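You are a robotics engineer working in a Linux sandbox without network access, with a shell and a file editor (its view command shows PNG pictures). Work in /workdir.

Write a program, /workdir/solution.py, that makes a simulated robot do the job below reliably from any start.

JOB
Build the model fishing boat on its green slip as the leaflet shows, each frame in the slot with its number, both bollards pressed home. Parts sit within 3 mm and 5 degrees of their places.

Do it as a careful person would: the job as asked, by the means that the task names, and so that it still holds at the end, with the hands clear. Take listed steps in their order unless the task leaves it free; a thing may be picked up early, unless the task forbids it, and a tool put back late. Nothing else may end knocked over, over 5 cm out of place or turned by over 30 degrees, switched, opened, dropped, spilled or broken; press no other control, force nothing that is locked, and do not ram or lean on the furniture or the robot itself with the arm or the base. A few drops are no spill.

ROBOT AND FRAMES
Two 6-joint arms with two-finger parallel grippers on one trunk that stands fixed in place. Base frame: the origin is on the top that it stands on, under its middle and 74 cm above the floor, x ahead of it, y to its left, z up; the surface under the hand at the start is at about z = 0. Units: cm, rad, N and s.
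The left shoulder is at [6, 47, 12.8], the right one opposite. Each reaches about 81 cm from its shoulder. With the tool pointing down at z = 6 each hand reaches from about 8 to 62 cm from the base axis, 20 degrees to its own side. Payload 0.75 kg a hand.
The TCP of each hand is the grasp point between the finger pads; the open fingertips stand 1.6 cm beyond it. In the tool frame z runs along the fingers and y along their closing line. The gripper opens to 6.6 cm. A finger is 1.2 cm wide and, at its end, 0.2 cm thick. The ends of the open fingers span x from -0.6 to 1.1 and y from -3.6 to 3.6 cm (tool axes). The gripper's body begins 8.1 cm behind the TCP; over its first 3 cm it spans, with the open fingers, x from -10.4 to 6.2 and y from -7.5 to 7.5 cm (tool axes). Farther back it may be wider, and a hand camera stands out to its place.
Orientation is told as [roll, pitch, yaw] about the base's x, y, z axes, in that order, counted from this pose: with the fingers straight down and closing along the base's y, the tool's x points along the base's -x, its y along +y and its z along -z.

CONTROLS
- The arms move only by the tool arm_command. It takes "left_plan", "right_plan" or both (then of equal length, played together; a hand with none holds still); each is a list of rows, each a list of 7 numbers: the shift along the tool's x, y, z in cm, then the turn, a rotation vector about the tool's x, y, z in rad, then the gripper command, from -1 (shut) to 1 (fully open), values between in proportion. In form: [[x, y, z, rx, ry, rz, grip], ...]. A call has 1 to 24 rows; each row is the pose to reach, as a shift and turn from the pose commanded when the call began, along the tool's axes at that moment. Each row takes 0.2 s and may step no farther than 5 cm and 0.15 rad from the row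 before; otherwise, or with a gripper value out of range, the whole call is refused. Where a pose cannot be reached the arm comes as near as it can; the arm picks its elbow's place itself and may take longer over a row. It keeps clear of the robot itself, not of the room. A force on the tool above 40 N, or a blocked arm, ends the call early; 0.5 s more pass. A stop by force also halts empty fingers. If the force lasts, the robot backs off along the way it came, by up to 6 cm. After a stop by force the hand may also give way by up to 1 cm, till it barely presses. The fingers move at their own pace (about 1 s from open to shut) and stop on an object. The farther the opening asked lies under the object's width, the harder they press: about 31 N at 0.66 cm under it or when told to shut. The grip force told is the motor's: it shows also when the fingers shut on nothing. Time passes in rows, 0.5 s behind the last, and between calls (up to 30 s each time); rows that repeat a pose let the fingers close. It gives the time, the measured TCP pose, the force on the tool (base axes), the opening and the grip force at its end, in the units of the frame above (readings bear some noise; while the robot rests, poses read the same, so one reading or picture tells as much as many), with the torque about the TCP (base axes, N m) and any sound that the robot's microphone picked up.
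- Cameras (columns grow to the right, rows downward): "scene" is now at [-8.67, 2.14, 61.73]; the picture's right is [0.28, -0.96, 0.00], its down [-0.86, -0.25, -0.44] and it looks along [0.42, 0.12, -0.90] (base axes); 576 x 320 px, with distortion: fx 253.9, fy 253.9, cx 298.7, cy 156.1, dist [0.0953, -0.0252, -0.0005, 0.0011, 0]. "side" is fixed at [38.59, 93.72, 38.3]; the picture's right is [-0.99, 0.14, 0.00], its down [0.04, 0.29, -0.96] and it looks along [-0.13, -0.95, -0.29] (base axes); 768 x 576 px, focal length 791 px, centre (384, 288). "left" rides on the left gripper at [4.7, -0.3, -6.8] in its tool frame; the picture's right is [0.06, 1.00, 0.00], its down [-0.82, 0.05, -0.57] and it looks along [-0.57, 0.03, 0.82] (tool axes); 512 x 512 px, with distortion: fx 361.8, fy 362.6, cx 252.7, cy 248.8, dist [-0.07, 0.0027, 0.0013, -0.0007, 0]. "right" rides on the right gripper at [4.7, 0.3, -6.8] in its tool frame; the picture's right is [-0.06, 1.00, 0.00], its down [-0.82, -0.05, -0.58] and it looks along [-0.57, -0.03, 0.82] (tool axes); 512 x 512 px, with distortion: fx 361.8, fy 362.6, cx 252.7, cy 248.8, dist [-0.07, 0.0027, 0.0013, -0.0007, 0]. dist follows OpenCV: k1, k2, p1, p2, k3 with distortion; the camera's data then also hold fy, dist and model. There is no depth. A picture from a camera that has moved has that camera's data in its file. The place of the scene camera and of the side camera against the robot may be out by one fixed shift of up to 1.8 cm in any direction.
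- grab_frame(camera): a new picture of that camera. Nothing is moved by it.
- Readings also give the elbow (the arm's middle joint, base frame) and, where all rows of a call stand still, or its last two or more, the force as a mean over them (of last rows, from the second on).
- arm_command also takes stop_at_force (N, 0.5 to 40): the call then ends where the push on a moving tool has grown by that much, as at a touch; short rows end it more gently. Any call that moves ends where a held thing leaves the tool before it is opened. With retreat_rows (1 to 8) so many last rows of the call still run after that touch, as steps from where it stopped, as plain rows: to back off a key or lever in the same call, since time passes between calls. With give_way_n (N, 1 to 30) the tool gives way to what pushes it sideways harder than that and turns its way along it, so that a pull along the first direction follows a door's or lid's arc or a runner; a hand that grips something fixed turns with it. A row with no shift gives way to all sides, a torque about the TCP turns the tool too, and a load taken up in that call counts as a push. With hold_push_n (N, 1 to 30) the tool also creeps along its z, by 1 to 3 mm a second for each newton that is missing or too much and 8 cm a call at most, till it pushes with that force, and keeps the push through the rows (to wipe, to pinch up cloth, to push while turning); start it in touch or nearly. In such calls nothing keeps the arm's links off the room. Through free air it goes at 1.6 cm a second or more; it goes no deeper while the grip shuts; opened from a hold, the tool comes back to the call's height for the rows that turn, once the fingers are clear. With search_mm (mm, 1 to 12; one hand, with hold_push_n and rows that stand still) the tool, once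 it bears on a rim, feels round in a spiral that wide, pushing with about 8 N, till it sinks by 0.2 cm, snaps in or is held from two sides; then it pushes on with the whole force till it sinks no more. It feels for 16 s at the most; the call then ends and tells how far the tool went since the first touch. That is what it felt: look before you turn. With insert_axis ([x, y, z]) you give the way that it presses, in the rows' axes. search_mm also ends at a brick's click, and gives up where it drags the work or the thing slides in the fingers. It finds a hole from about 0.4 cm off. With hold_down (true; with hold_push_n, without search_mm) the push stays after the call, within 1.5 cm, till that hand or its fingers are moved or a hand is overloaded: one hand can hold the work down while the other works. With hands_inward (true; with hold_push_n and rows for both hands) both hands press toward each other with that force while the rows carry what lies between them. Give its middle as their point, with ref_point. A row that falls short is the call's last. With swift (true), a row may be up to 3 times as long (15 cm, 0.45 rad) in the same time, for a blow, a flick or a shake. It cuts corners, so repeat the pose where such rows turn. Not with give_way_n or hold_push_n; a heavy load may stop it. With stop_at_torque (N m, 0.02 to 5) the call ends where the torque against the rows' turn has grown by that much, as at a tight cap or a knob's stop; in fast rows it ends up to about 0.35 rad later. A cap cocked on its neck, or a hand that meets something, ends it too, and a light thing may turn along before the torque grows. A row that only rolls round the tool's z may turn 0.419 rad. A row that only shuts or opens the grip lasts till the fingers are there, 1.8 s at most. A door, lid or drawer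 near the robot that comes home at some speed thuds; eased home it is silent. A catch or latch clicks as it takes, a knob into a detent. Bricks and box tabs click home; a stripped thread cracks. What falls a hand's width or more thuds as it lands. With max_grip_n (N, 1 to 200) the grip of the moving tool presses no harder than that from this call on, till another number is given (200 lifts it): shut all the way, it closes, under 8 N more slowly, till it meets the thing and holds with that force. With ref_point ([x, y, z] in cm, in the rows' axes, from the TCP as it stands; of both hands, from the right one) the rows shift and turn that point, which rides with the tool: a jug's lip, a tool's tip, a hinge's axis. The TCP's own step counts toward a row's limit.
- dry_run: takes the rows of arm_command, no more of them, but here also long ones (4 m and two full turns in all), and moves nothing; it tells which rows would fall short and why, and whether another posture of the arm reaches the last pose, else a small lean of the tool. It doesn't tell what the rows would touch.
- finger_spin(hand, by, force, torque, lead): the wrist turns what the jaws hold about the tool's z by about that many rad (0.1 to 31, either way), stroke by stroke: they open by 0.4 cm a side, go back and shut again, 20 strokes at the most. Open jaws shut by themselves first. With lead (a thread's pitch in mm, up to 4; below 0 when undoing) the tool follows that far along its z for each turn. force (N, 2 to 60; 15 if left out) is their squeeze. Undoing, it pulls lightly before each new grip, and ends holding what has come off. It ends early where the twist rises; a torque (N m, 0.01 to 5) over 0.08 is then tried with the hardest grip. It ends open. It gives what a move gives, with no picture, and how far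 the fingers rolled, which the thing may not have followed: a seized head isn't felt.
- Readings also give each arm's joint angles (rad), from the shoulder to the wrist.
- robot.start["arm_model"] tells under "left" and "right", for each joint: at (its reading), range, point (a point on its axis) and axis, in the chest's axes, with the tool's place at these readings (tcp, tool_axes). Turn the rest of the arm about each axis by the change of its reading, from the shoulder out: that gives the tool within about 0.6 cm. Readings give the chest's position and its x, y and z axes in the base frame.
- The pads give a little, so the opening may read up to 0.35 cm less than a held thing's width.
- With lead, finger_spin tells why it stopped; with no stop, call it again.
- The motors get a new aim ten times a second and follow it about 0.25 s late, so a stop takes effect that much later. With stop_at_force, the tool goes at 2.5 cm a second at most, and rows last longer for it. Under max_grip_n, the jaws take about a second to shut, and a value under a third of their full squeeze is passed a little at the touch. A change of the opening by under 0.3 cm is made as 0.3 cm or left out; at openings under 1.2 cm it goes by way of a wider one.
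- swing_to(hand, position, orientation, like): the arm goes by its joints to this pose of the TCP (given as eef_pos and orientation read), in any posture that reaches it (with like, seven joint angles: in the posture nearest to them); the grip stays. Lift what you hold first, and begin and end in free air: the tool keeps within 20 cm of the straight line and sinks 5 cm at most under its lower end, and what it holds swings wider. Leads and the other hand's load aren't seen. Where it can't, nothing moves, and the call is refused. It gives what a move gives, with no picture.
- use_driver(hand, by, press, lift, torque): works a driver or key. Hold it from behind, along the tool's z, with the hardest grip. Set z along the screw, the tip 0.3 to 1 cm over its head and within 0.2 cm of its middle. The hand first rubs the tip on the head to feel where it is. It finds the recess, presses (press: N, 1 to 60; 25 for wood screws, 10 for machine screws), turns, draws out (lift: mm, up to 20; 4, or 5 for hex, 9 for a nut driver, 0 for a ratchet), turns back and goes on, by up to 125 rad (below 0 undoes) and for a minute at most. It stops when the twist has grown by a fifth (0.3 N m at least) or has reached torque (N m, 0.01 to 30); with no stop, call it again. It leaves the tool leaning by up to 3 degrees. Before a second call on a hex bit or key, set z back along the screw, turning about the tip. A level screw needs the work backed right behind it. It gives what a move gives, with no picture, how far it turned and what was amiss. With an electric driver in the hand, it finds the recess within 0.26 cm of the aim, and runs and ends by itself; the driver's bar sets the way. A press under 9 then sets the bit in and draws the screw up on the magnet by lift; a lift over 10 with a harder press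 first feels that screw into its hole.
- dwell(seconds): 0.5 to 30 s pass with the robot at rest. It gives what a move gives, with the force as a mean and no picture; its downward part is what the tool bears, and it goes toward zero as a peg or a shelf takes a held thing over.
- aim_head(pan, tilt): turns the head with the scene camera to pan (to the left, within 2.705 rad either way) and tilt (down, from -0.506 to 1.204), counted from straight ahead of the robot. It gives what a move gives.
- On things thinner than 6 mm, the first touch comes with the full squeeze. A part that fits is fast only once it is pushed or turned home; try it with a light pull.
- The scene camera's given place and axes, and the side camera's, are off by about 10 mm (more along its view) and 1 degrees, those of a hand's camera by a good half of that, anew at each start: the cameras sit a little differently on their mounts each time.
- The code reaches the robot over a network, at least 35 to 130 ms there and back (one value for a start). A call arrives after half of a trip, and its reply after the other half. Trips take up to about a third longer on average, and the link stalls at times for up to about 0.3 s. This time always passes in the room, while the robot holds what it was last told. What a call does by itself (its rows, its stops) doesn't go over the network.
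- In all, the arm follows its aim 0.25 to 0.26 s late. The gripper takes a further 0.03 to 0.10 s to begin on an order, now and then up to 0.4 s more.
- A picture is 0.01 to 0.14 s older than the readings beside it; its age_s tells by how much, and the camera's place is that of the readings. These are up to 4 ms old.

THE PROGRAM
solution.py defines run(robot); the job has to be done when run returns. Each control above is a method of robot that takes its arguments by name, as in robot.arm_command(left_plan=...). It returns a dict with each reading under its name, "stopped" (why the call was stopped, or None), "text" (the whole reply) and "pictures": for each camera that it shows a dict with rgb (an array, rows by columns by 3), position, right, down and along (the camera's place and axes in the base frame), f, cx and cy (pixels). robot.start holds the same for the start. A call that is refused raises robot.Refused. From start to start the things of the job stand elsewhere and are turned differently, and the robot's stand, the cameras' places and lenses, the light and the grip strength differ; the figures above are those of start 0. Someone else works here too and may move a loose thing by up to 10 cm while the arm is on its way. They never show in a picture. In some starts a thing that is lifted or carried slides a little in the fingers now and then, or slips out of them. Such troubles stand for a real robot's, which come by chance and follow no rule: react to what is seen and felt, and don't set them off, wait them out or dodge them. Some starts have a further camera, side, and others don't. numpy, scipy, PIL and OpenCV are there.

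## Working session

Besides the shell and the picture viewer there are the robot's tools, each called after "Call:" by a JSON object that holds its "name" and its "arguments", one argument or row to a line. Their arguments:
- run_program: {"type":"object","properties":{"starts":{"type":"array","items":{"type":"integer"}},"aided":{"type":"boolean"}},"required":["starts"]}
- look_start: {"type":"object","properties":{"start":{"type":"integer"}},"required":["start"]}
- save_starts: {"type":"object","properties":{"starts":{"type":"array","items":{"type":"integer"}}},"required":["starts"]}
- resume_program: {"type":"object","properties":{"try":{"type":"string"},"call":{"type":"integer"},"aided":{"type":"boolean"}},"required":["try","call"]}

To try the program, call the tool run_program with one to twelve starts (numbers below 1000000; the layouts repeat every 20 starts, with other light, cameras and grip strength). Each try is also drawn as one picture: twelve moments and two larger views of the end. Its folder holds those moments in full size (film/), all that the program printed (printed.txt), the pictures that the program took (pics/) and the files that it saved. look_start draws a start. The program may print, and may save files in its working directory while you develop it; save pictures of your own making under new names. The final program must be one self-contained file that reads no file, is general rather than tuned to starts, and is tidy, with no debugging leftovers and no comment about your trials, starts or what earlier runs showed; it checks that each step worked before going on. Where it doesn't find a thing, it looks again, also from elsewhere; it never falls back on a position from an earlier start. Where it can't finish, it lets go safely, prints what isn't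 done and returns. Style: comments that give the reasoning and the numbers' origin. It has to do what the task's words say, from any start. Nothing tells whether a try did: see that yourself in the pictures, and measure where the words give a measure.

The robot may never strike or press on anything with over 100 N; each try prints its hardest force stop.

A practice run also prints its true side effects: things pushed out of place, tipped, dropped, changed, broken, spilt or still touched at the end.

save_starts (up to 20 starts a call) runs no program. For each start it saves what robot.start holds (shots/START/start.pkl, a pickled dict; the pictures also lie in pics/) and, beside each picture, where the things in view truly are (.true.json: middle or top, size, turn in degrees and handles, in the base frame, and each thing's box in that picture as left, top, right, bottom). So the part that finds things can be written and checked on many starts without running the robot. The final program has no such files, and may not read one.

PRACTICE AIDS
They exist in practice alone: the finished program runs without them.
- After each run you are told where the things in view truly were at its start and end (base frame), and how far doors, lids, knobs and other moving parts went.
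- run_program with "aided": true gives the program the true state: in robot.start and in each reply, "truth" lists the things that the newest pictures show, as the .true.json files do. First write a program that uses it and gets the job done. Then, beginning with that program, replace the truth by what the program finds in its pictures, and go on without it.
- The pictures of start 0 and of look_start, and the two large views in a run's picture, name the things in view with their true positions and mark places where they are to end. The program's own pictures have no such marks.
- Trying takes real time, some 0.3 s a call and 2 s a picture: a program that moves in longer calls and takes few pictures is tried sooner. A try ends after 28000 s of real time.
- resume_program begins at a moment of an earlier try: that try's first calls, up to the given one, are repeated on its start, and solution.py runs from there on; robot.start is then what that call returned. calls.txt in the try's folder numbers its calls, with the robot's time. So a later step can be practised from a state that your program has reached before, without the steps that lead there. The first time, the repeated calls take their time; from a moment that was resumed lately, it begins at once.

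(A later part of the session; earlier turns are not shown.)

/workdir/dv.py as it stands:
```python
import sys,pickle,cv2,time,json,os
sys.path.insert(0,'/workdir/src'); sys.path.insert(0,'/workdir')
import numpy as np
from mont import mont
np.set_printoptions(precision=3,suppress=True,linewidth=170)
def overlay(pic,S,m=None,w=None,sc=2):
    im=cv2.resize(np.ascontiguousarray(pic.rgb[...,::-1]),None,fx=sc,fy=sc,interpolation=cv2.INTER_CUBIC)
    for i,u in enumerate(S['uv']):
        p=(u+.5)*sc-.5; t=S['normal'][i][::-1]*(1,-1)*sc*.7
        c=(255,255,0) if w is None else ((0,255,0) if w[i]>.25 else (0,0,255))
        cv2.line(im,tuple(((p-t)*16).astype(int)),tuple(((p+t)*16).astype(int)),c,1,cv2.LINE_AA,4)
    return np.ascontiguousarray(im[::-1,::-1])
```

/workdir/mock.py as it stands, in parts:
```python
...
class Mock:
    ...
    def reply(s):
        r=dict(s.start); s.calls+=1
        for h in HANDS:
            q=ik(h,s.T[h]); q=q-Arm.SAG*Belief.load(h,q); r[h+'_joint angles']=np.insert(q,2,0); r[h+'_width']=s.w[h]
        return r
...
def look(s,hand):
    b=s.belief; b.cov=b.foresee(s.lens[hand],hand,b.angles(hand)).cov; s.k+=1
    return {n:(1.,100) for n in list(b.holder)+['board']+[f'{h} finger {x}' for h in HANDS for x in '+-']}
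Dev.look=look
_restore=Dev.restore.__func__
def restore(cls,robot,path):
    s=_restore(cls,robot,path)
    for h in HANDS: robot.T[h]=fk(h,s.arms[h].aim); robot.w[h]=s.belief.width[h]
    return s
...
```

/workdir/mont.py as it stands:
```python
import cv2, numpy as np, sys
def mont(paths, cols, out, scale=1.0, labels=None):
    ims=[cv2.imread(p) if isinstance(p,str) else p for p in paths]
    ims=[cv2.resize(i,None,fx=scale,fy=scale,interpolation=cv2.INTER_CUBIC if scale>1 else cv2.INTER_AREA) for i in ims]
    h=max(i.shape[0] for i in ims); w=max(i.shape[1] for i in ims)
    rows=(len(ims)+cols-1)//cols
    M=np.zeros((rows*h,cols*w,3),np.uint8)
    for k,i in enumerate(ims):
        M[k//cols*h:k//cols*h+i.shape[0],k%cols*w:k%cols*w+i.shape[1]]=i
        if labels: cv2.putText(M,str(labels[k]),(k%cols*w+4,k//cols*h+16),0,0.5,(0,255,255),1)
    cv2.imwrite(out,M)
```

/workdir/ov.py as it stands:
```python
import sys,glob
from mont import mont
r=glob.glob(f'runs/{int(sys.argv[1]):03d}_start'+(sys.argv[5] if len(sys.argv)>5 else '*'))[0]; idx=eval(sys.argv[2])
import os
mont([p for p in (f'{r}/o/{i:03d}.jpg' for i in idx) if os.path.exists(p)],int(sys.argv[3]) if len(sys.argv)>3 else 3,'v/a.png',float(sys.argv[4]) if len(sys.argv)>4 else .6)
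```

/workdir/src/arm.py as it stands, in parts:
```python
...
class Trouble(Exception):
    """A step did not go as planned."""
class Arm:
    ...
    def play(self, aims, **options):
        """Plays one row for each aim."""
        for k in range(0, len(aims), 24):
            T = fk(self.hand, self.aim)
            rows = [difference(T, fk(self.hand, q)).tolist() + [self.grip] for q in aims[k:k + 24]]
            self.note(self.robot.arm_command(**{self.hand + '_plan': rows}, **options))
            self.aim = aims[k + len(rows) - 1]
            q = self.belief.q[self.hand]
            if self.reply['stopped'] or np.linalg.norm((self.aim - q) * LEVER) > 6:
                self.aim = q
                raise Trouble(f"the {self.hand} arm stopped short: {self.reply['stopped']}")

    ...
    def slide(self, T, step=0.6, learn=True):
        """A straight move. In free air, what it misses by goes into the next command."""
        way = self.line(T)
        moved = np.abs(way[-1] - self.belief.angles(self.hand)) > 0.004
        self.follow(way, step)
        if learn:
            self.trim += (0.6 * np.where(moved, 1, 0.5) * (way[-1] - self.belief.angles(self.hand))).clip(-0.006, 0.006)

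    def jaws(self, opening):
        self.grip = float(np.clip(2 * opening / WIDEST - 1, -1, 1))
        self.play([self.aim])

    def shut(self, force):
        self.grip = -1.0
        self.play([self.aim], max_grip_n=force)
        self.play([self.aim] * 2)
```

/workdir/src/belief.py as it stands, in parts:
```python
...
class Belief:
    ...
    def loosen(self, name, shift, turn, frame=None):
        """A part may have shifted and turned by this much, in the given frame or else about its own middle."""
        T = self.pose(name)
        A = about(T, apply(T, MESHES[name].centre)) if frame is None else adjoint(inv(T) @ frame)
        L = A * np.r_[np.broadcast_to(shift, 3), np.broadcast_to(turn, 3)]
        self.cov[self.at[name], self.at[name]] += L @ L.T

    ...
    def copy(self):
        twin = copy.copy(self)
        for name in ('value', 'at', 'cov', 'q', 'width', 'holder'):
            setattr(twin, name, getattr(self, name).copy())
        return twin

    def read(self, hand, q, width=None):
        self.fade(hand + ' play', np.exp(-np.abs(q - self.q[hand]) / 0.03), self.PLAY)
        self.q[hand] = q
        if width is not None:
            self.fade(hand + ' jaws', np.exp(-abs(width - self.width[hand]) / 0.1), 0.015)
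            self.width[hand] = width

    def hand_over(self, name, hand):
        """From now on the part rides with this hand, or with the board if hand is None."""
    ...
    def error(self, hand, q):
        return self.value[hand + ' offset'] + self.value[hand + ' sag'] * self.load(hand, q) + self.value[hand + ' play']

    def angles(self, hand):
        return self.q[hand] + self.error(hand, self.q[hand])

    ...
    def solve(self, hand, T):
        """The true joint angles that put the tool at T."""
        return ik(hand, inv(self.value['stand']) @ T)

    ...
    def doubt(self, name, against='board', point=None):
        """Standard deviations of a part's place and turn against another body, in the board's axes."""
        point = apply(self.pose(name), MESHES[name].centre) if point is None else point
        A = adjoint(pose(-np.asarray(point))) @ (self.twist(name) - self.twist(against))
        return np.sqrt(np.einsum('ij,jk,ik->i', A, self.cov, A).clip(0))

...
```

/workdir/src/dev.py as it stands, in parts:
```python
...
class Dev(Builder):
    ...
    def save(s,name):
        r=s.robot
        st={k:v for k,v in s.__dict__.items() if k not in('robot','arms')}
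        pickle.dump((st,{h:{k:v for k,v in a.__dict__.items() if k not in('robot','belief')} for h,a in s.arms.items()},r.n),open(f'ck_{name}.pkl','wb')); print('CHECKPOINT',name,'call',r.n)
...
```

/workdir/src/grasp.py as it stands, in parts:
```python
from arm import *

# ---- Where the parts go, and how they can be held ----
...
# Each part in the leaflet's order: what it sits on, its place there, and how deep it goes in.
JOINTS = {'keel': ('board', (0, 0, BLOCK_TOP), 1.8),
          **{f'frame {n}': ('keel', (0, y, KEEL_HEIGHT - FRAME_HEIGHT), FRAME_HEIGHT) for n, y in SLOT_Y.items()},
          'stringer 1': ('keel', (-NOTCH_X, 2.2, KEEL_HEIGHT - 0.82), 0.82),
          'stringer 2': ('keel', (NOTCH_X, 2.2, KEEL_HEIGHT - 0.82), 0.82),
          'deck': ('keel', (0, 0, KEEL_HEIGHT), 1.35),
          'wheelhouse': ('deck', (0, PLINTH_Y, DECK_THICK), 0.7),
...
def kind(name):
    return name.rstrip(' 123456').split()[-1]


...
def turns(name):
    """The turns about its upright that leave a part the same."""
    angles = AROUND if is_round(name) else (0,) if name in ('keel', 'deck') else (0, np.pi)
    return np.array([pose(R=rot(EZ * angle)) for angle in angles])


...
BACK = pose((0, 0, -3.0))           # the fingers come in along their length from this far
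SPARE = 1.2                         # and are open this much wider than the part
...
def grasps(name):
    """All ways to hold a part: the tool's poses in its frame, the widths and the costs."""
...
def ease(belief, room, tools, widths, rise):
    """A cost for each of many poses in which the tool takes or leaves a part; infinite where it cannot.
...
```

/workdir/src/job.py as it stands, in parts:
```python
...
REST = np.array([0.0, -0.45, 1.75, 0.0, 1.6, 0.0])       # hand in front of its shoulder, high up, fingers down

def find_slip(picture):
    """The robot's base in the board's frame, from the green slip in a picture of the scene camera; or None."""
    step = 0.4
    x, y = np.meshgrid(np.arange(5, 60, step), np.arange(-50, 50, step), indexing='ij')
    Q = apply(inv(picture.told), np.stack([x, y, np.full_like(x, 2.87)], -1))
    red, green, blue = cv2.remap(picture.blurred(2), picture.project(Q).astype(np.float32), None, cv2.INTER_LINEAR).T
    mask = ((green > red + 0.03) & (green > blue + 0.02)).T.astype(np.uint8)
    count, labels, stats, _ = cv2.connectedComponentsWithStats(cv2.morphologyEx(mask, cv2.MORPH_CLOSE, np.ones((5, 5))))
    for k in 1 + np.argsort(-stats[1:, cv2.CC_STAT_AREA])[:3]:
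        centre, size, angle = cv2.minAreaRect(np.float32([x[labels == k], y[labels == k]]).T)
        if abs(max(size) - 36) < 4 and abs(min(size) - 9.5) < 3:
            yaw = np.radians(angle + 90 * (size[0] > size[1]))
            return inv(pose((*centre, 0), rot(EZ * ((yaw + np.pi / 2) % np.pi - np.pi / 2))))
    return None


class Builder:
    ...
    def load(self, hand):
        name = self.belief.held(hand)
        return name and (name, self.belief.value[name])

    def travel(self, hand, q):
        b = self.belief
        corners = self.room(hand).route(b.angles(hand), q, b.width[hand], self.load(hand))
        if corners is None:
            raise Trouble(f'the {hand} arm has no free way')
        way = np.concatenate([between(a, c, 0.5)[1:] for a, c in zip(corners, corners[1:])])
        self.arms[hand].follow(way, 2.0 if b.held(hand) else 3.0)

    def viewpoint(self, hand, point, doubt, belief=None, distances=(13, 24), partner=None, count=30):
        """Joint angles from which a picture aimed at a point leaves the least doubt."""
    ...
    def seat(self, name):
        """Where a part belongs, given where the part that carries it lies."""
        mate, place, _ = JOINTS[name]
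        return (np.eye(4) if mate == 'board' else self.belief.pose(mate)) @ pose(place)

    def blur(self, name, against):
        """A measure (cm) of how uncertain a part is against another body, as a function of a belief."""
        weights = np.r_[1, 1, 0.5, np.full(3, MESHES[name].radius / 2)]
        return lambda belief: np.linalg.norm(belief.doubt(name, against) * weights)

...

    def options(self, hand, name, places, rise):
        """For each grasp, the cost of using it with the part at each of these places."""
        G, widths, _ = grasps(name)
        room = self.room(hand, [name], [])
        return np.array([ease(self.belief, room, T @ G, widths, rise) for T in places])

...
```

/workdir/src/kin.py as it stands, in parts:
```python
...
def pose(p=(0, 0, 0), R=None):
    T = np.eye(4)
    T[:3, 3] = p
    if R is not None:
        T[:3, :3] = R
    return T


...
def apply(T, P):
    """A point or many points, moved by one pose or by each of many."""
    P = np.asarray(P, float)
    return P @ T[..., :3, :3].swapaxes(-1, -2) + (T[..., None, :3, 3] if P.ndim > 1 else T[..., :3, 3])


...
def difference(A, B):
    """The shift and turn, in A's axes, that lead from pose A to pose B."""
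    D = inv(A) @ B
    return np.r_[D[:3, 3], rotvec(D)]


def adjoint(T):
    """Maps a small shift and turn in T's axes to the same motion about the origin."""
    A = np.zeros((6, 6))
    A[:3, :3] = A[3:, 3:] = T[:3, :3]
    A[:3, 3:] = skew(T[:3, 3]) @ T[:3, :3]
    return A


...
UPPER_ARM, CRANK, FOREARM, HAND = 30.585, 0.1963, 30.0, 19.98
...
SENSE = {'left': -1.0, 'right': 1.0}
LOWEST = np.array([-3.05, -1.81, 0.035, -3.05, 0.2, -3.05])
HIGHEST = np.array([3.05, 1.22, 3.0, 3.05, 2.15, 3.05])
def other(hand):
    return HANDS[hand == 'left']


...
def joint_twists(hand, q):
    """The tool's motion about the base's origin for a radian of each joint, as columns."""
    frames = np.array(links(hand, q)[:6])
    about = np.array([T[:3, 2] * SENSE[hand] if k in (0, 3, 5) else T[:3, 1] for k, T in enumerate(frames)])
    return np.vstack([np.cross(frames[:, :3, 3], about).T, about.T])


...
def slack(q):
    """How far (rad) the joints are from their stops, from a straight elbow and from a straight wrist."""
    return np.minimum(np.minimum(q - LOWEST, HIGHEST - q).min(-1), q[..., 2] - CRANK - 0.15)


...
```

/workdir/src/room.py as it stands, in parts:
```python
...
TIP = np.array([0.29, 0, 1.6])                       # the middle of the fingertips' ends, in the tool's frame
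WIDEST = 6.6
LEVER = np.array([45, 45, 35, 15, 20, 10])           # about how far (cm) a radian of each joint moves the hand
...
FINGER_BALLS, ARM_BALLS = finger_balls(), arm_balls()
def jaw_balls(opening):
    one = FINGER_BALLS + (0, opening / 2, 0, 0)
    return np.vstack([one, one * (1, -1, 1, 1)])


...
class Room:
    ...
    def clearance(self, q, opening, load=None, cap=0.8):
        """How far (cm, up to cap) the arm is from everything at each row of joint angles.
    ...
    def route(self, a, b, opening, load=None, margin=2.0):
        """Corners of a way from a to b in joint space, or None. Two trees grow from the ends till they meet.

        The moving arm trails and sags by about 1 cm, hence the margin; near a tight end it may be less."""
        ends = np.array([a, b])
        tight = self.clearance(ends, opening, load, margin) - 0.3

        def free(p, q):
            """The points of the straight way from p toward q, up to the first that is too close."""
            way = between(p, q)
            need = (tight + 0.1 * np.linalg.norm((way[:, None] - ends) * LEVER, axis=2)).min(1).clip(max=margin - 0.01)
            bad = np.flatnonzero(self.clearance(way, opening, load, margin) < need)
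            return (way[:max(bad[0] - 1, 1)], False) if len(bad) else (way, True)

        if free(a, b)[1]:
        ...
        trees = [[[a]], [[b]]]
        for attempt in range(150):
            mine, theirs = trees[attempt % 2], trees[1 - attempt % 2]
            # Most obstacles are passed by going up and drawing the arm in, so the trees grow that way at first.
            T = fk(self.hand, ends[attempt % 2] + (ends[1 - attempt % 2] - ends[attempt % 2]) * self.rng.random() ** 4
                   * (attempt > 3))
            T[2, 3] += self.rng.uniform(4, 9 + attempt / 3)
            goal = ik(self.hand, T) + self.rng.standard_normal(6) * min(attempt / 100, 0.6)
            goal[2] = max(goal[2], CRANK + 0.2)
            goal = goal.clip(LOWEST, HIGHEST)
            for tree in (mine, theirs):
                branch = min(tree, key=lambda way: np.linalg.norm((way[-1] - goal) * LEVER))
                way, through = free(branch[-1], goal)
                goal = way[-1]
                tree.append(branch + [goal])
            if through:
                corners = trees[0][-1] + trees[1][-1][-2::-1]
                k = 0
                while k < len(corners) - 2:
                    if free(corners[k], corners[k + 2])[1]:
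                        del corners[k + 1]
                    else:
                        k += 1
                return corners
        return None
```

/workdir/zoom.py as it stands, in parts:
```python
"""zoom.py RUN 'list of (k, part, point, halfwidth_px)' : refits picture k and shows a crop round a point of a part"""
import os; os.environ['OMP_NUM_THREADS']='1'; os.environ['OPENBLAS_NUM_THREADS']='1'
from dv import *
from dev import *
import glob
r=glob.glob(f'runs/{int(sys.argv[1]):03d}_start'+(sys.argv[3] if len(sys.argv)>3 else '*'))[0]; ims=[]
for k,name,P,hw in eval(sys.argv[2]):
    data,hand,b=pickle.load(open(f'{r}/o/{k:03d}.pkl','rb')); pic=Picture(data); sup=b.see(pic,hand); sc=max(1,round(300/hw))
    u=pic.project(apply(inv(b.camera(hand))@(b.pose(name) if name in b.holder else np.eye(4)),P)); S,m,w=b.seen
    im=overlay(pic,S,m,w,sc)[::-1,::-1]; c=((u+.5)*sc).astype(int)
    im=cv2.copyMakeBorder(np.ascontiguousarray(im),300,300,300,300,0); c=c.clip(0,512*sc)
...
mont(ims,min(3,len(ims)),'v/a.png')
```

```bash
cd /workdir && python - <<'E'
s=open('src/grasp.py').read()
s=s.replace("'keel': ('board', (0, 0, BLOCK_TOP), 1.8)","'keel': ('board', (0, 0, BLOCK_TOP + 0.2), 1.6)")
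s+='''

def hand_balls(opening):
    return np.vstack([jaw_balls(opening), ARM_BALLS[6], ARM_BALLS[4] - (0, 0, HAND, 0)])


def crowding(giver, width, takers, widths):
    """A cost for each of many second hands on a part that one hand holds; infinite where they come too close."""
    mine = hand_balls(width + SPARE)
    centres = apply(giver, mine[:, :3])
    apart = np.zeros(len(takers))
    for k, (G, other_width) in enumerate(zip(takers, widths)):
        theirs = hand_balls(other_width + SPARE)
        apart[k] = (cdist(centres, apply(G, theirs[:, :3])) - mine[:, 3:] - theirs[:, 3]).min()
    # The arms come from opposite sides, so the tools should make a wide angle.
    return np.where(apart > 0.8, 1 / apart.clip(0.8) + 2 * (takers[:, :3, 2] @ giver[:3, 2]).clip(0), np.inf)
'''
s=s.replace("from arm import *\n","from scipy.spatial.distance import cdist\nfrom arm import *\n")
open('src/grasp.py','w').write(s)

s=open('src/arm.py').read()
s=s.replace('''    def jaws(self''','''    def flick(self, turn):
        """Turns the three wrist joints by a little. A dying shake frees them of their friction."""
        aim = self.aim + np.r_[0, 0, 0, turn]
        self.trim[3:] += 0
        self.play([aim + np.r_[0, 0, 0, 1, 1, 1] * shake for shake in (0.008, -0.007, 0.005, -0.004, 0.002, 0)])

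    def jaws(self''')
open('src/arm.py','w').write(s)

s=open('src/job.py').read()
s=s[:s.index('    def options(self')]+'''    # Choosing hands and grasps

    def rise(self, name):
        """How far a part must go straight up to be clear of a rack or of its seat."""
        return EZ * (JOINTS[name][2] + 1.6)

    def costs(self, hand, name, places, G, widths, rise):
        """For each of these places of a part and each of these grasps, the cost of taking or leaving it so."""
        tools = (np.array(places)[:, None] @ G).reshape(-1, 4, 4)
        cost = ease(self.belief, self.room(hand, [name], []), tools, np.tile(widths, len(places)), rise)
        return cost.reshape(len(places), len(G))

    def plan(self, name):
        """The hand and grasp with which a part is best taken next, from where it lies or from the other hand."""
        b = self.belief
        G, widths, extra = grasps(name)
        put = {hand: self.costs(hand, name, self.seat(name) @ turns(name), G, widths, self.rise(name)).min(0) + extra
               for hand in HANDS}

        def passing(hand, giver, width):
            cost, k = put[other(hand)].copy(), np.isfinite(put[other(hand)])
            cost[k] += 3 + crowding(giver, width, G[k], widths[k])
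            return cost

        hand = b.holder[name]
        if hand:
            totals = {other(hand): passing(hand, inv(b.value[name]), b.width[hand])}
        else:
            take = {hand: self.costs(hand, name, [b.pose(name)], G, widths, EZ * 3.5)[0] for hand in HANDS}
            totals = {hand: take[hand] + put[hand] for hand in HANDS}
            if min(total.min() for total in totals.values()) > 6:
                for hand in HANDS:
                    for k in np.argsort(take[hand])[:min(np.isfinite(take[hand]).sum(), 30)]:
                        totals[hand][k] = take[hand][k] + min(put[hand][k], passing(hand, G[k], widths[k]).min())
        hand = min(totals, key=lambda hand: totals[hand].min())
        k = totals[hand].argmin()
        if not np.isfinite(totals[hand][k]):
            raise Trouble('no grasp leads to its place')
        print('plan', name, hand, totals[hand][k].round(2), 'put', put[hand][k].round(2), apply(G[k], TIP).round(1), G[k][:3, 2].round(2), G[k][:3, 0].round(2))
        return hand, G[k], widths[k]

    def rest(self, hand):
        if np.linalg.norm((self.belief.q[hand] - REST) * LEVER) > 5:
            self.travel(hand, REST)

    # Taking

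    def take(self, hand, name, G, width):
        b, arm = self.belief, self.arms[hand]
        giver = b.holder[name]
        tools = np.array([b.pose(name) @ G @ pose((0, 0, z)) for z in (-3, -1.5, 0)])
        room = self.room(hand, [name], None if giver else [])
        opening = next((w for w in width + np.array([2.6, 1.9]) if room.clearance(b.solve(hand, tools), w).min() > 0.4), width + SPARE)
        if not giver:
            self.rest(other(hand))
        arm.jaws(min(opening, WIDEST))
        self.travel(hand, b.solve(hand, tools[0]))
        self.look(hand)
        arm.slide(b.pose(name) @ G @ pose((0, 0, -1.2)))
        self.look(hand)
        arm.slide(b.pose(name) @ G)
        print('at grasp', self.fmt(difference(b.pose(name) @ G, b.tool(hand))))
        b.hand_over(name, hand)
        arm.shut(25)
        print('width', b.width[hand], arm.reply[hand + '_finger_force'])
        # The fingers bring the part to their middle.
        b.loosen(name, (0.05, 0.15, 0.05), (0.03, 0.02, 0.03), b.tool(hand) @ pose(TIP))
        if giver:
            self.arms[giver].jaws(b.width[giver] + SPARE)
            self.arms[giver].slide(b.tool(giver) @ pose((0, 0, -4)), 1.0)
        else:
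            arm.slide(pose(EZ * 3.5) @ b.tool(hand), 0.8)
        self.look(hand)
        print('in hand', self.fmt(difference(G, inv(b.value[name]))))

    def offer(self, hand, name, G):
        """Holds a part where the other hand can take it by the grasp G."""
        b, rng = self.belief, self.belief.rng
        n = 6000
        places = np.tile(np.eye(4), (n, 1, 1))
        places[:, :3, :3] = Rot.random(n, random_state=rng).as_matrix()
        places[:, :3, 3] = rng.uniform((-3, -14, 18), (14, 14, 26), (n, 3))
        tools = {hand: places @ inv(b.value[name]), other(hand): places @ G}
        q = {h: b.solve(h, tools[h]) for h in HANDS}
        back = b.solve(other(hand), tools[other(hand)] @ BACK)
        cost = sum(0.3 / slack(x).clip(1e-3) + 0.15 * (x[:, 3] ** 2 + 0.3 * x[:, 5] ** 2) for x in (*q.values(), back))
        for k in np.argsort(cost)[:12]:
            mine = self.room(hand, partner=[]).clearance(q[hand][k:k + 1], b.width[hand], self.load(hand), 3)
            theirs = self.room(other(hand), [name], [q[hand][k]]).clearance(np.array([q[other(hand)][k], back[k]]), 2.0)
            if cost[k] < 15 and mine.min() > 2.9 and theirs.min() > 0.5:
                self.rest(other(hand))
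                return self.travel(hand, q[hand][k])
        raise Trouble('the hands cannot meet')

    # Putting

    def best_seat(self, hand, name):
        """The turn of its seat in which a held part is best put down, or None if this grasp cannot do it."""
        b = self.belief
        cost = self.costs(hand, name, self.seat(name) @ turns(name), inv(b.value[name])[None],
                          np.array([b.width[hand] - 0.3]), self.rise(name))[:, 0]
        return turns(name)[cost.argmin()] if np.isfinite(cost.min()) else None

    def miss(self, name, target):
        """How far (cm) sideways the far ends of a part's underside are from those of the target."""
        reach = REACH[kind(name)]
        ends = np.array([reach, -np.array(reach)]) * 1.0
        return np.linalg.norm((apply(inv(target) @ self.belief.pose(name), ends) - ends)[:, :2], axis=1).max()

    def put(self, hand, name, turn):
        b, arm, eye = self.belief, self.arms[hand], other(hand)
        mate, _, depth = JOINTS[name]

        def at(height):
            return self.seat(name) @ turn @ pose((0, 0, height))

        def tool(height):
            return at(height) @ inv(b.value[name])

        def height():
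            return (inv(at(0)) @ b.pose(name))[2, 3]

        way = b.solve(hand, np.array([tool(depth + 1.6), tool(0), tool(0) @ BACK]))
        if self.room(eye, [name], way).clearance(b.angles(eye)[None], WIDEST, None, 3)[0] < 2.9:
            self.rest(eye)
        self.travel(hand, way[0])
        self.look(hand)
        self.arms[eye].jaws(WIDEST)
        later = b.copy()
        later.read(hand, b.solve(hand, tool(depth)) - b.error(hand, b.q[hand]))
        later.loosen(name, 0.1, 0.02)
        self.travel(eye, self.viewpoint(eye, apply(at(depth), (0, 0, 0)), self.blur(name, mate), later, partner=way))
        self.look(eye)
        print('hover', self.fmt(difference(at(depth + 1.6), b.pose(name))), b.doubt(name, mate).round(3))
        for attempt in range(6):
            off = difference(at(depth + 0.4), b.pose(name))
            miss = self.miss(name, at(depth + 0.4))
            if attempt and miss < 0.06 and off[2] < 0.4:
                break
            if not attempt or miss > 0.3 or abs(off[2]) > 0.3:
                arm.slide(tool(depth + 0.4))
                how = 'slide'
            else:
                J = (adjoint(inv(at(depth + 0.4))) @ adjoint(b.value['stand']) @ joint_twists(hand, b.angles(hand)))[:, 3:]
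                W = np.array([1, 1, 0.1, 2, 2, max(np.linalg.norm(REACH[kind(name)]), 1)])
                arm.flick(np.linalg.solve(J.T * W ** 2 @ J + 4 * np.eye(3), -J.T * W ** 2 @ off))
                how = 'flick'
            self.look(eye)
            print('  ', how, self.fmt(difference(at(depth + 0.4), b.pose(name))))
        while True:
            goal = max(min(height() - 0.8, depth - 0.5) if height() > depth else height() - 1.3, -0.3)
            arm.slide(tool(goal), 0.3, False)
            b.loosen(name, 0.03, 0.01, b.tool(hand) @ pose(TIP))
            self.look(eye)
            print('   down to %.2f' % goal, self.fmt(difference(at(0), b.pose(name))), arm.reply[hand + '_contact_force'])
            if height() < 0.1 or goal == -0.3 or height() - goal > 0.5:
                break
        if height() > 0.4:
            raise Trouble('it does not go in')
        arm.slide(b.tool(hand), learn=False)
        b.hand_over(name, None)
        arm.jaws(min(b.width[hand] + SPARE, WIDEST))
        b.loosen(name, 0.05, 0.015)
        arm.slide(b.tool(hand) @ BACK, 1.0)
        self.look(eye)
        self.look(hand)
        print('seated', name, self.fmt(difference(at(0), b.pose(name))), b.doubt(name, mate).round(3))

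    def fmt(self, d):
        return '%s mm %s deg' % ((np.array(d[:3]) * 10).round(1), np.degrees(d[3:]).round(1))

    def fit(self, name):
        b = self.belief
        while True:
            hand = b.holder[name]
            turn = hand and self.best_seat(hand, name)
            if turn is not None:
                return self.put(hand, name, turn)
            taker, G, width = self.plan(name)
            if hand:
                self.offer(hand, name, G)
            self.take(taker, name, G, width)
'''
s=s.replace('''def find_slip''','''# From a part's middle to the farthest place where it meets its seat.
REACH = dict(keel=(0, 8.8, 0), frame=(0.5, 0, 0), stringer=(0, 8.8, 0), deck=(0, 16, 0), wheelhouse=(2, 2.6, 0),
             hatch=(1.6, 1.8, 0), roof=(2, 2.6, 0), funnel=(0, 0, 0), bollard=(0, 0, 0), mast=(0, 0, 0))


def find_slip''')
open('src/job.py','w').write(s)
s=open('mock.py').read()
s=s.replace("Dev.look=look","""Dev.look=look
_take=Dev.take
def take(s,hand,name,G,width):
    s.robot._r.expect=width-.1; return _take(s,hand,name,G,width)
Dev.take=take""")
open('mock.py','w').write(s)
E
cat > solution.py <<'E'
import sys; sys.path.insert(0,'/workdir/src')
from dev import *
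def run(robot):
    s=Dev.restore(robot,'/workdir/runs/012_start5/ck_e.pkl'); b=s.belief
    for n in (6,1):
        s.tag=name=f'frame {n}'; s.fit(name); s.save(f'f{n}')
E
python mock.py 5
```

```text
plan frame 6 left 0.75 put 0.39 [-1.4  0.   3.8] [ 0.26  0.   -0.97] [0.97 0.   0.26]
at grasp [0.8 0.1 1. ] mm [0.  0.2 0.1] deg
width 0.4 0.1
in hand [0.8 0.1 1. ] mm [0.  0.2 0.1] deg
hover [-1.3  0.4 -4.3] mm [ 0.5 -0.1 -0. ] deg [0.014 0.02  0.026 0.005 0.004 0.002]
   slide [ 0.2  1.4 -3. ] mm [0.2 0.1 0.4] deg
   flick [ 0.  0. -3.] mm [-0.1  0.1  0.2] deg
   down to 4.50 [-0.5  0.2 42.2] mm [ 0.4 -0.1 -0. ] deg [-0.1, -0.2, -0.7]
   down to 2.92 [ 0.4  1.  26.2] mm [ 0.3 -0.   0.3] deg [-0.1, -0.2, -0.7]
   down to 1.32 [-0.3  0.6 10.4] mm [ 0.4 -0.1  0. ] deg [-0.1, -0.2, -0.7]
   down to -0.26 [ 0.5  1.2 -5.5] mm [ 0.4 -0.1  0.2] deg [-0.1, -0.2, -0.7]
seated frame 6 [ 0.1 -0.1 -4.1] mm [ 0.2 -0.2  0.1] deg [0.017 0.019 0.027 0.006 0.007 0.003]
CHECKPOINT f6 call 82
plan frame 1 left 5.02 put inf [-1.4  0.   3.8] [ 0.5   0.   -0.87] [-0.87  0.   -0.5 ]
at grasp [-0.2  0.1  3.2] mm [-0.2 -0.6 -0.2] deg
width 0.4 0.1
in hand [-0.2  0.1  3.2] mm [-0.2 -0.6 -0.2] deg
plan frame 1 right 4.4 put 0.89 [1.4 0.  3.8] [-0.87  0.   -0.5 ] [-0.5   0.    0.87]
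at grasp [-0.7 -0.2  1.2] mm [ 0.1 -0.   0.3] deg
width 0.4 0.1
in hand [-0.7 -0.2  1.2] mm [ 0.1 -0.   0.3] degTraceback (most recent call last):
  File "/workdir/mock.py", line 43, in <module>
    m=Mock(int(k)); t=time.time(); f(m); print('layout',k,'calls',m.calls,'rows',m.rows,'cpu %.0f'%(time.time()-t))
                                   ~^^^
  File "/workdir/solution.py", line 6, in run
    s.tag=name=f'frame {n}'; s.fit(name); s.save(f'f{n}')
                             ~~~~~^^^^^^
  File "/workdir/src/job.py", line 287, in fit
    return self.put(hand, name, turn)
           ~~~~~~~~^^^^^^^^^^^^^^^^^^
  File "/workdir/src/job.py", line 235, in put
    self.travel(hand, way[0])
    ~~~~~~~~~~~^^^^^^^^^^^^^^
  File "/workdir/src/job.py", line 57, in travel
    self.arms[hand].follow(way, 2.0 if b.held(hand) else 3.0)
    ~~~~~~~~~~~~~~~~~~~~~~^^^^^^^^^^^^^^^^^^^^^^^^^^^^^^^^^^^
  File "/workdir/src/arm.py", line 67, in follow
    self.play(list(np.column_stack([np.interp(at, length, column) for column in chain.T])))
    ~~~~~~~~~^^^^^^^^^^^^^^^^^^^^^^^^^^^^^^^^^^^^^^^^^^^^^^^^^^^^^^^^^^^^^^^^^^^^^^^^^^^^^^
  File "/workdir/src/arm.py", line 55, in play
    raise Trouble(f"the {self.hand} arm stopped short: {self.reply['stopped']}")
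arm.Trouble: the right arm stopped short: None
```

```bash
cd /workdir && sed -i 's/^                self.aim = q$/                print(self.aim, q)\n                self.aim = q/' src/arm.py && python mock.py 5 2>&1 | grep -A1 "^in hand" | tail -1
```

```text
[ 1.621 -0.469  0.741 -1.227  1.942 -0.974] [-1.52  -0.465  0.743  1.657  2.072 -1.567]
```

```bash
cd /workdir && sed -i '/^                print(self.aim, q)$/d' src/arm.py && python - <<'E'
s=open('src/kin.py').read()
s=s.replace('''    """How far (rad) the joints are from their stops, from a straight elbow and from a straight wrist."""
    return np.minimum(np.minimum(q - LOWEST, HIGHEST - q).min(-1), q[..., 2] - CRANK - 0.15)
''','''    """About how far (rad) an arm is from its stops, from a straight elbow or wrist, and from a wrist over its foot."""
    out = UPPER_ARM * np.sin(q[..., 1] + CRANK) + FOREARM * np.sin(q[..., 1] + q[..., 2])
    return np.minimum(np.minimum(q - LOWEST, HIGHEST - q).min(-1), (out - 8) / 20)
''')
s=s.replace("LOWEST = np.array([-3.05, -1.81, 0.035, -3.05, 0.2, -3.05])","LOWEST = np.array([-3.05, -1.81, CRANK + 0.15, -3.05, 0.2, -3.05])")
open('src/kin.py','w').write(s)
s=open('src/room.py').read()
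s=s.replace('''            bad = np.flatnonzero(self.clearance(way, opening, load, margin) < need)
''','''            bad = np.flatnonzero((self.clearance(way, opening, load, margin) < need) | (slack(way) < least_slack))
''')
s=s.replace('''        tight = self.clearance(ends, opening, load, margin) - 0.3
''','''        tight, least_slack = self.clearance(ends, opening, load, margin) - 0.3, min(slack(ends).min(), 0.05) - 0.01
''')
s=s.replace('''            goal[2] = max(goal[2], CRANK + 0.2)
            goal = goal.clip(LOWEST, HIGHEST)
''','''            goal = goal.clip(LOWEST + 0.05, HIGHEST - 0.05)
''')
s=s.replace('''                k = 0
                while k < len(corners) - 2:
                    if free(corners[k], corners[k + 2])[1]:
                        del corners[k + 1]
                    else:
                        k += 1
                return corners
''','''                for pull in (1, 0.5, 1, 0.5, 0.25):
                    for k in range(len(corners) - 2, 0, -1):
                        q = corners[k] + pull * ((corners[k - 1] + corners[k + 1]) / 2 - corners[k])
                        if free(corners[k - 1], q)[1] and free(q, corners[k + 1])[1]:
                            corners[k:k + 1] = [q] * (pull < 1)
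                return corners
''')
open('src/room.py','w').write(s)
E
python mock.py 5 2>&1 | tail -12
```

```text
in hand [1.2 1.2 0.4] mm [-0.1  0.2  0.2] deg
hover [-0.2  0.7 -0.9] mm [0.4 0.1 0.2] deg [0.017 0.017 0.017 0.004 0.004 0.003]
   slide [-1.8  1.3 -0.9] mm [ 0.   0.1 -0.2] deg
   flick [-0.1  0.  -3.3] mm [-0.1 -0.5  0. ] deg
   down to 4.47 [ 0.3  0.1 44.4] mm [0.  0.1 0.1] deg [-0.3, -0.4, 0.1]
   down to 3.14 [-1.4  0.9 31. ] mm [ 0.   0.1 -0.2] deg [-0.3, -0.4, 0.1]
   down to 1.80 [ 0.1  0.2 17.6] mm [0.  0.1 0. ] deg [-0.3, -0.4, 0.1]
   down to 0.46 [-1.2  0.8  4.2] mm [ 0.   0.  -0.2] deg [-0.3, -0.4, 0.1]
   down to -0.30 [ 0.   0.3 -3.4] mm [0. 0. 0.] deg [-0.3, -0.4, 0.1]
seated frame 1 [-0.6 -0.5 -0.2] mm [-0.4  0.  -0.2] deg [0.015 0.018 0.015 0.006 0.004 0.005]
CHECKPOINT f1 call 117
layout 5 calls 55 rows 445 cpu 4
```

Call:
{"name": "resume_program", "arguments": {
  "try": "012_start5",
  "call": 62
}}

```text
start 5: the program ran to its end; ended at 263 s after 98 calls; force stops 0; side effects: none; picture: runs/013_start5/film.png
truly, at the start (base frame, cm): boat keel middle [46.3, -0.1, 5.4], turned -90.0 degrees; red dot frame middle [25.7, 33.5, 3.5], turned 0.0 degrees; orange dot frame middle [41.3, 33.5, 3.5], turned 0.0 degrees; yellow dot frame middle [30.9, 33.5, 3.5], turned 0.0 degrees; green dot frame middle [46.5, 33.5, 3.5], turned 0.0 degrees; blue dot frame middle [36.1, 33.5, 3.5], turned 0.0 degrees; purple dot frame middle [20.5, 33.5, 3.5], turned 0.0 degrees; deck stringer middle [35.5, 20.8, 2.2], turned 0.0 degrees; deck stringer middle [35.5, 24.4, 2.2], turned 0.0 degrees; boat deck middle [36.7, 0.0, 2.7], turned -90.0 degrees; white wheelhouse middle [45.0, -22.7, 3.0], turned -99.0 degrees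; wheelhouse roof middle [48.4, -39.5, 1.5], turned 132.0 degrees; hatch cover middle [34.5, -27.7, 1.8], turned 140.0 degrees; boat funnel middle [28.4, -37.5, 3.8], turned -1.0 degrees; tall mast middle [25.0, -22.5, 7.2], turned -90.0 degrees; short mast middle [25.0, -27.5, 5.4], turned -90.0 degrees
truly, at the end (base frame, cm): boat keel middle [23.0, -0.1, 7.6], turned -90.0 degrees; red dot frame middle [23.0, 11.0, 8.1], turned -90.0 degrees; orange dot frame middle [41.3, 33.5, 3.5], turned 0.0 degrees; yellow dot frame middle [30.9, 33.5, 3.5], turned 0.0 degrees; green dot frame middle [46.5, 33.5, 3.5], turned 0.0 degrees; blue dot frame middle [36.1, 33.5, 3.5], turned 0.0 degrees; purple dot frame middle [23.0, -11.0, 8.1], turned 89.0 degrees; deck stringer middle [35.5, 20.8, 2.2], turned 0.0 degrees; deck stringer middle [35.5, 24.4, 2.2], turned 0.0 degrees; boat deck middle [36.7, 0.0, 2.7], turned -90.0 degrees; white wheelhouse middle [45.0, -22.7, 3.0], turned -99.0 degrees; wheelhouse roof middle [48.4, -39.5, 1.5], turned 132.0 degrees; hatch cover middle [34.5, -27.8, 1.8], turned 140.0 degrees; boat funnel middle [28.4, -37.5, 3.8], turned -1.0 degrees; tall mast middle [25.0, -22.5, 7.2], turned -90.0 degrees; short mast middle [25.0, -27.5, 5.4], turned -90.0 degrees
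2 r frame 6] jump 0.2 frame 6:0.99/90 left finger -:0.42/19
   down to -0.30 [ 0.4 -0.3 -0. ] mm [-0.1 -0.1  0.1] deg [-0.8, 0.8, 7.2]
  [43 r frame 6] jump 0.3 
  [44 l frame 6] jump 0.4 
seated frame 6 [ 0.4  0.3 -0.4] mm [ 0.3 -0.2 -0.1] deg [0.016 0.017 0.028 0.005 0.006 0.003]
CHECKPOINT f6 call 105
plan frame 1 left 5.0 put inf [-1.4  0.   3.8] [ 0.5   0.   -0.87] [-0.87  0.   -0.5 ]
  [45 l frame 1] jump 1.6 left finger +:0.48/147
  [46 l frame 1] jump 0.9 left finger +:0.47/148
at grasp [ 0.4  0.5 -0.5] mm [0.1 0.2 0.1] deg
width 0.41 26.1
  [47 l frame 1] jump 0.5 frame 1:0.77/103 left finger +:0.44/162
in hand [ 0.8 -0.2 -0.3] mm [-0.4 -0.6  0. ] deg
plan frame 1 right 4.33 put 0.87 [1.4 0.  3.8] [-0.87  0.   -0.5 ] [-0.5   0.    0.87]
  [48 r frame 1] jump 0.6 frame 1:0.75/145 left finger +:0.40/57 left finger -:0.43/53
  [49 r frame 1] jump 0.5 frame 1:0.72/156 left finger +:0.34/65 left finger -:0.41/61
at grasp [ 0.4 -0.1 -1.3] mm [-0.1  0.3 -0.1] deg
width 0.41 27.4
  [50 r frame 1] jump 0.6 frame 1:0.59/158
in hand [ 0.6  0.2 -1.4] mm [-0.2 -0.4 -0.5] deg
  [51 r frame 1] jump 1.6 frame 1:0.66/115
  [52 l frame 1] jump 2.0 frame 1:0.69/125
hover [-0.3 -1.9  3.8] mm [-0.   2.6  0.3] deg [0.076 0.046 0.068 0.009 0.012 0.008]
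  [53 l frame 1] jump 1.6 frame 1:0.78/167 right finger -:0.05/38
   slide [ 0.2 -1.1  0.5] mm [ 0.8 -1.1  1.3] deg
  [54 l frame 1] jump 0.4 frame 1:0.77/162 right finger -:0.05/39
   flick [ 0.   1.5 -0.9] mm [ 0.9 -1.4  0.5] deg
  [55 l frame 1] jump 0.3 frame 1:0.76/168 right finger -:0.05/39
   flick [ 0.2  0.1 -1.5] mm [ 0.5 -1.6  0.7] deg
  [56 l frame 1] jump 0.2 frame 1:0.74/168 right finger -:0.04/47
   down to 4.65 [-1.5  1.4 48.5] mm [ 0.6 -0.  -0.3] deg [1.1, 1.2, 2.6]
  [57 l frame 1] jump 0.4 frame 1:0.70/141
   down to 3.55 [-1.5 -0.2 37.7] mm [ 0.2  0.3 -0.3] deg [-1.3, 1.9, 3.3]
  [58 l frame 1] jump 0.4 frame 1:0.74/121
   down to 2.47 [-1.4  0.1 26.3] mm [ 0.5  0.3 -0.2] deg [-0.8, 0.8, 2.3]
  [59 l frame 1] jump 0.2 frame 1:0.79/103
   down to 1.33 [-0.9  0.1 15. ] mm [ 0.5  0.2 -0.2] deg [0.4, 0.0, 3.3]
  [60 l frame 1] jump 0.1 frame 1:0.80/87
   down to 0.20 [-1.4 -0.6  4.3] mm [-0.1  0.6  0.1] deg [-1.3, 1.2, 3.5]
  [61 l frame 1] jump 0.2 frame 1:0.88/86
   down to -0.30 [-1.3 -0.7  2. ] mm [-0.   0.6 -0.1] deg [0.3, -3.5, 7.6]
  [62 l frame 1] jump 0.8 
  [63 r frame 1] jump 0.9 
seated frame 1 [-1.2 -0.1  1.9] mm [ 0.1  2.6 -1.5] deg [0.078 0.02  0.087 0.007 0.017 0.005]
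CHECKPOINT f1 call 160
```

```bash
cd /workdir && head -c 3000 runs/013_start5/printed.txt
```

```text
plan frame 6 left 0.75 put 0.39 [-1.4  0.   3.8] [ 0.26  0.   -0.97] [0.97 0.   0.26]
  [27 l frame 6] jump 1.1 
  [28 l frame 6] jump 0.4 
at grasp [ 0.   0.2 -0.1] mm [ 0.   0.3 -0.1] deg
width 0.41 24.6
  [29 l frame 6] jump 0.7 frame 6:0.50/72
in hand [ 0.6 -0.   0.9] mm [-0.2  0.4 -0.1] deg
  [30 l frame 6] jump 1.0 deck:0.48/61 frame 6:0.61/161
  [31 r frame 6] jump 1.6 frame 6:0.90/192
hover [ 2.4 -1.2  1.9] mm [-0.5 -1.   0. ] deg [0.018 0.026 0.03  0.005 0.003 0.002]
  [32 r frame 6] jump 0.7 frame 6:0.94/174
   slide [ 1.9 -2.   2.1] mm [-0.9 -0.4  0.1] deg
  [33 r frame 6] jump 1.2 frame 6:0.91/173
   flick [ 0.   2.3 -0.1] mm [ 0.3 -0.   0.3] deg
  [34 r frame 6] jump 0.4 frame 6:0.84/176
   flick [-0.8 -1.  -0.4] mm [-0.3  0.1 -0. ] deg
  [35 r frame 6] jump 0.4 frame 6:0.90/173
   flick [-0.   0.9 -0.7] mm [ 0.  -0.1  0.1] deg
  [36 r frame 6] jump 0.5 frame 6:0.89/170
   flick [-0.  -0.4 -0.7] mm [-0.2 -0.1 -0.2] deg
  [37 r frame 6] jump 0.8 frame 6:0.89/160
   down to 4.70 [-0.5 -0.4 49.1] mm [-0.3 -0.1 -0.1] deg [-0.1, -1.3, 3.7]
  [38 r frame 6] jump 0.6 frame 6:0.90/140
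   down to 3.61 [-0.2 -0.5 38.2] mm [-0.3  0.1  0.1] deg [-0.1, -1.4, 2.4]
  [39 r frame 6] jump 0.2 frame 6:0.93/135
   down to 2.52 [ 0.6  0.2 26.7] mm [-0.3 -0.1  0.1] deg [0.4, -2.4, 3.6]
  [40 r frame 6] jump 0.2 frame 6:0.95/108 left finger -:0.44/16
   down to 1.37 [ 0.5 -0.1 15.9] mm [-0.4 -1.4  0.2] deg [0.6, -1.4, 3.1]
  [41 r frame 6] jump 0.3 frame 6:0.98/104 left finger -:0.39/18
   down to 0.29 [ 0.3 -0.1  4.6] mm [-0.2 -0.2  0.2] deg [-1.1, 0.1, 4.4]
  [42 r frame 6] jump 0.2 frame 6:0.99/90 left finger -:0.42/19
   down to -0.30 [ 0.4 -0.3 -0. ] mm [-0.1 -0.1  0.1] deg [-0.8, 0.8, 7.2]
  [43 r frame 6] jump 0.3 
  [44 l frame 6] jump 0.4 
seated frame 6 [ 0.4  0.3 -0.4] mm [ 0.3 -0.2 -0.1] deg [0.016 0.017 0.028 0.005 0.006 0.003]
CHECKPOINT f6 call 105
plan frame 1 left 5.0 put inf [-1.4  0.   3.8] [ 0.5   0.   -0.87] [-0.87  0.   -0.5 ]
  [45 l frame 1] jump 1.6 left finger +:0.48/147
  [46 l frame 1] jump 0.9 left finger +:0.47/148
at grasp [ 0.4  0.5 -0.5] mm [0.1 0.2 0.1] deg
width 0.41 26.1
  [47 l frame 1] jump 0.5 frame 1:0.77/103 left finger +:0.44/162
in hand [ 0.8 -0.2 -0.3] mm [-0.4 -0.6  0. ] deg
plan frame 1 right 4.33 put 0.87 [1.4 0.  3.8] [-0.87  0.   -0.5 ] [-0.5   0.    0.87]
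  [48 r frame 1] jump 0.6 frame 1:0.75/145 left finger +:0.40/57 left finger -:0.43/53
  [49 r frame 1] jump 0.5 frame 1:0.72/156 left finger +:0.34/65 left finger -:0.41/61
at grasp [ 0.4 -0.1 -1.3] mm [-0.1  0.3 -0.1] deg
width 0.41 27.4
  [50 r frame 1] jump 0.6 frame 1:0.59/158
in hand [ 0.6  0.2 -1.4] mm [-0.2 -0.4 -0.5] deg
  [51 r frame 1] jump 1.6 frame 1:0.66/115
  [52 l frame 1] jump 2.0 frame 1:0.69/125
hover [-0.3 -1.9  3.8] mm [-0.   2.6  0.3] deg [0.076 0.046 0.068 0.009 0.012 0.008]
  [53 l frame 1] jump 1.6 frame 1:0.78/167 right finger -:0.05/38
   slide [ 0.2 -1.1  0.5] mm [ 0.8 -1.1  1.3] deg
  [54 l frame 1] jump 0.4 frame 1:0.77/162 r
```

```bash
cd /workdir && python ov.py 13 "[31,42,48,51,55,62]" 3 .62; cp v/a.png v/b.png; python zoom.py 13 "[(31,'frame 6',(0,0,1.5),75),(36,'frame 6',(0,0,1.5),75),(55,'frame 1',(0,0,2.5),75)]"
```

```text
31 frame 6 (np.float64(0.9015544041450777), np.int64(193)) mm/px 0.47 zoom 4
36 frame 6 (np.float64(0.888235294117647), np.int64(170)) mm/px 0.50 zoom 4
55 frame 1 (np.float64(0.7559523809523809), np.int64(168)) mm/px 0.37 zoom 4
```

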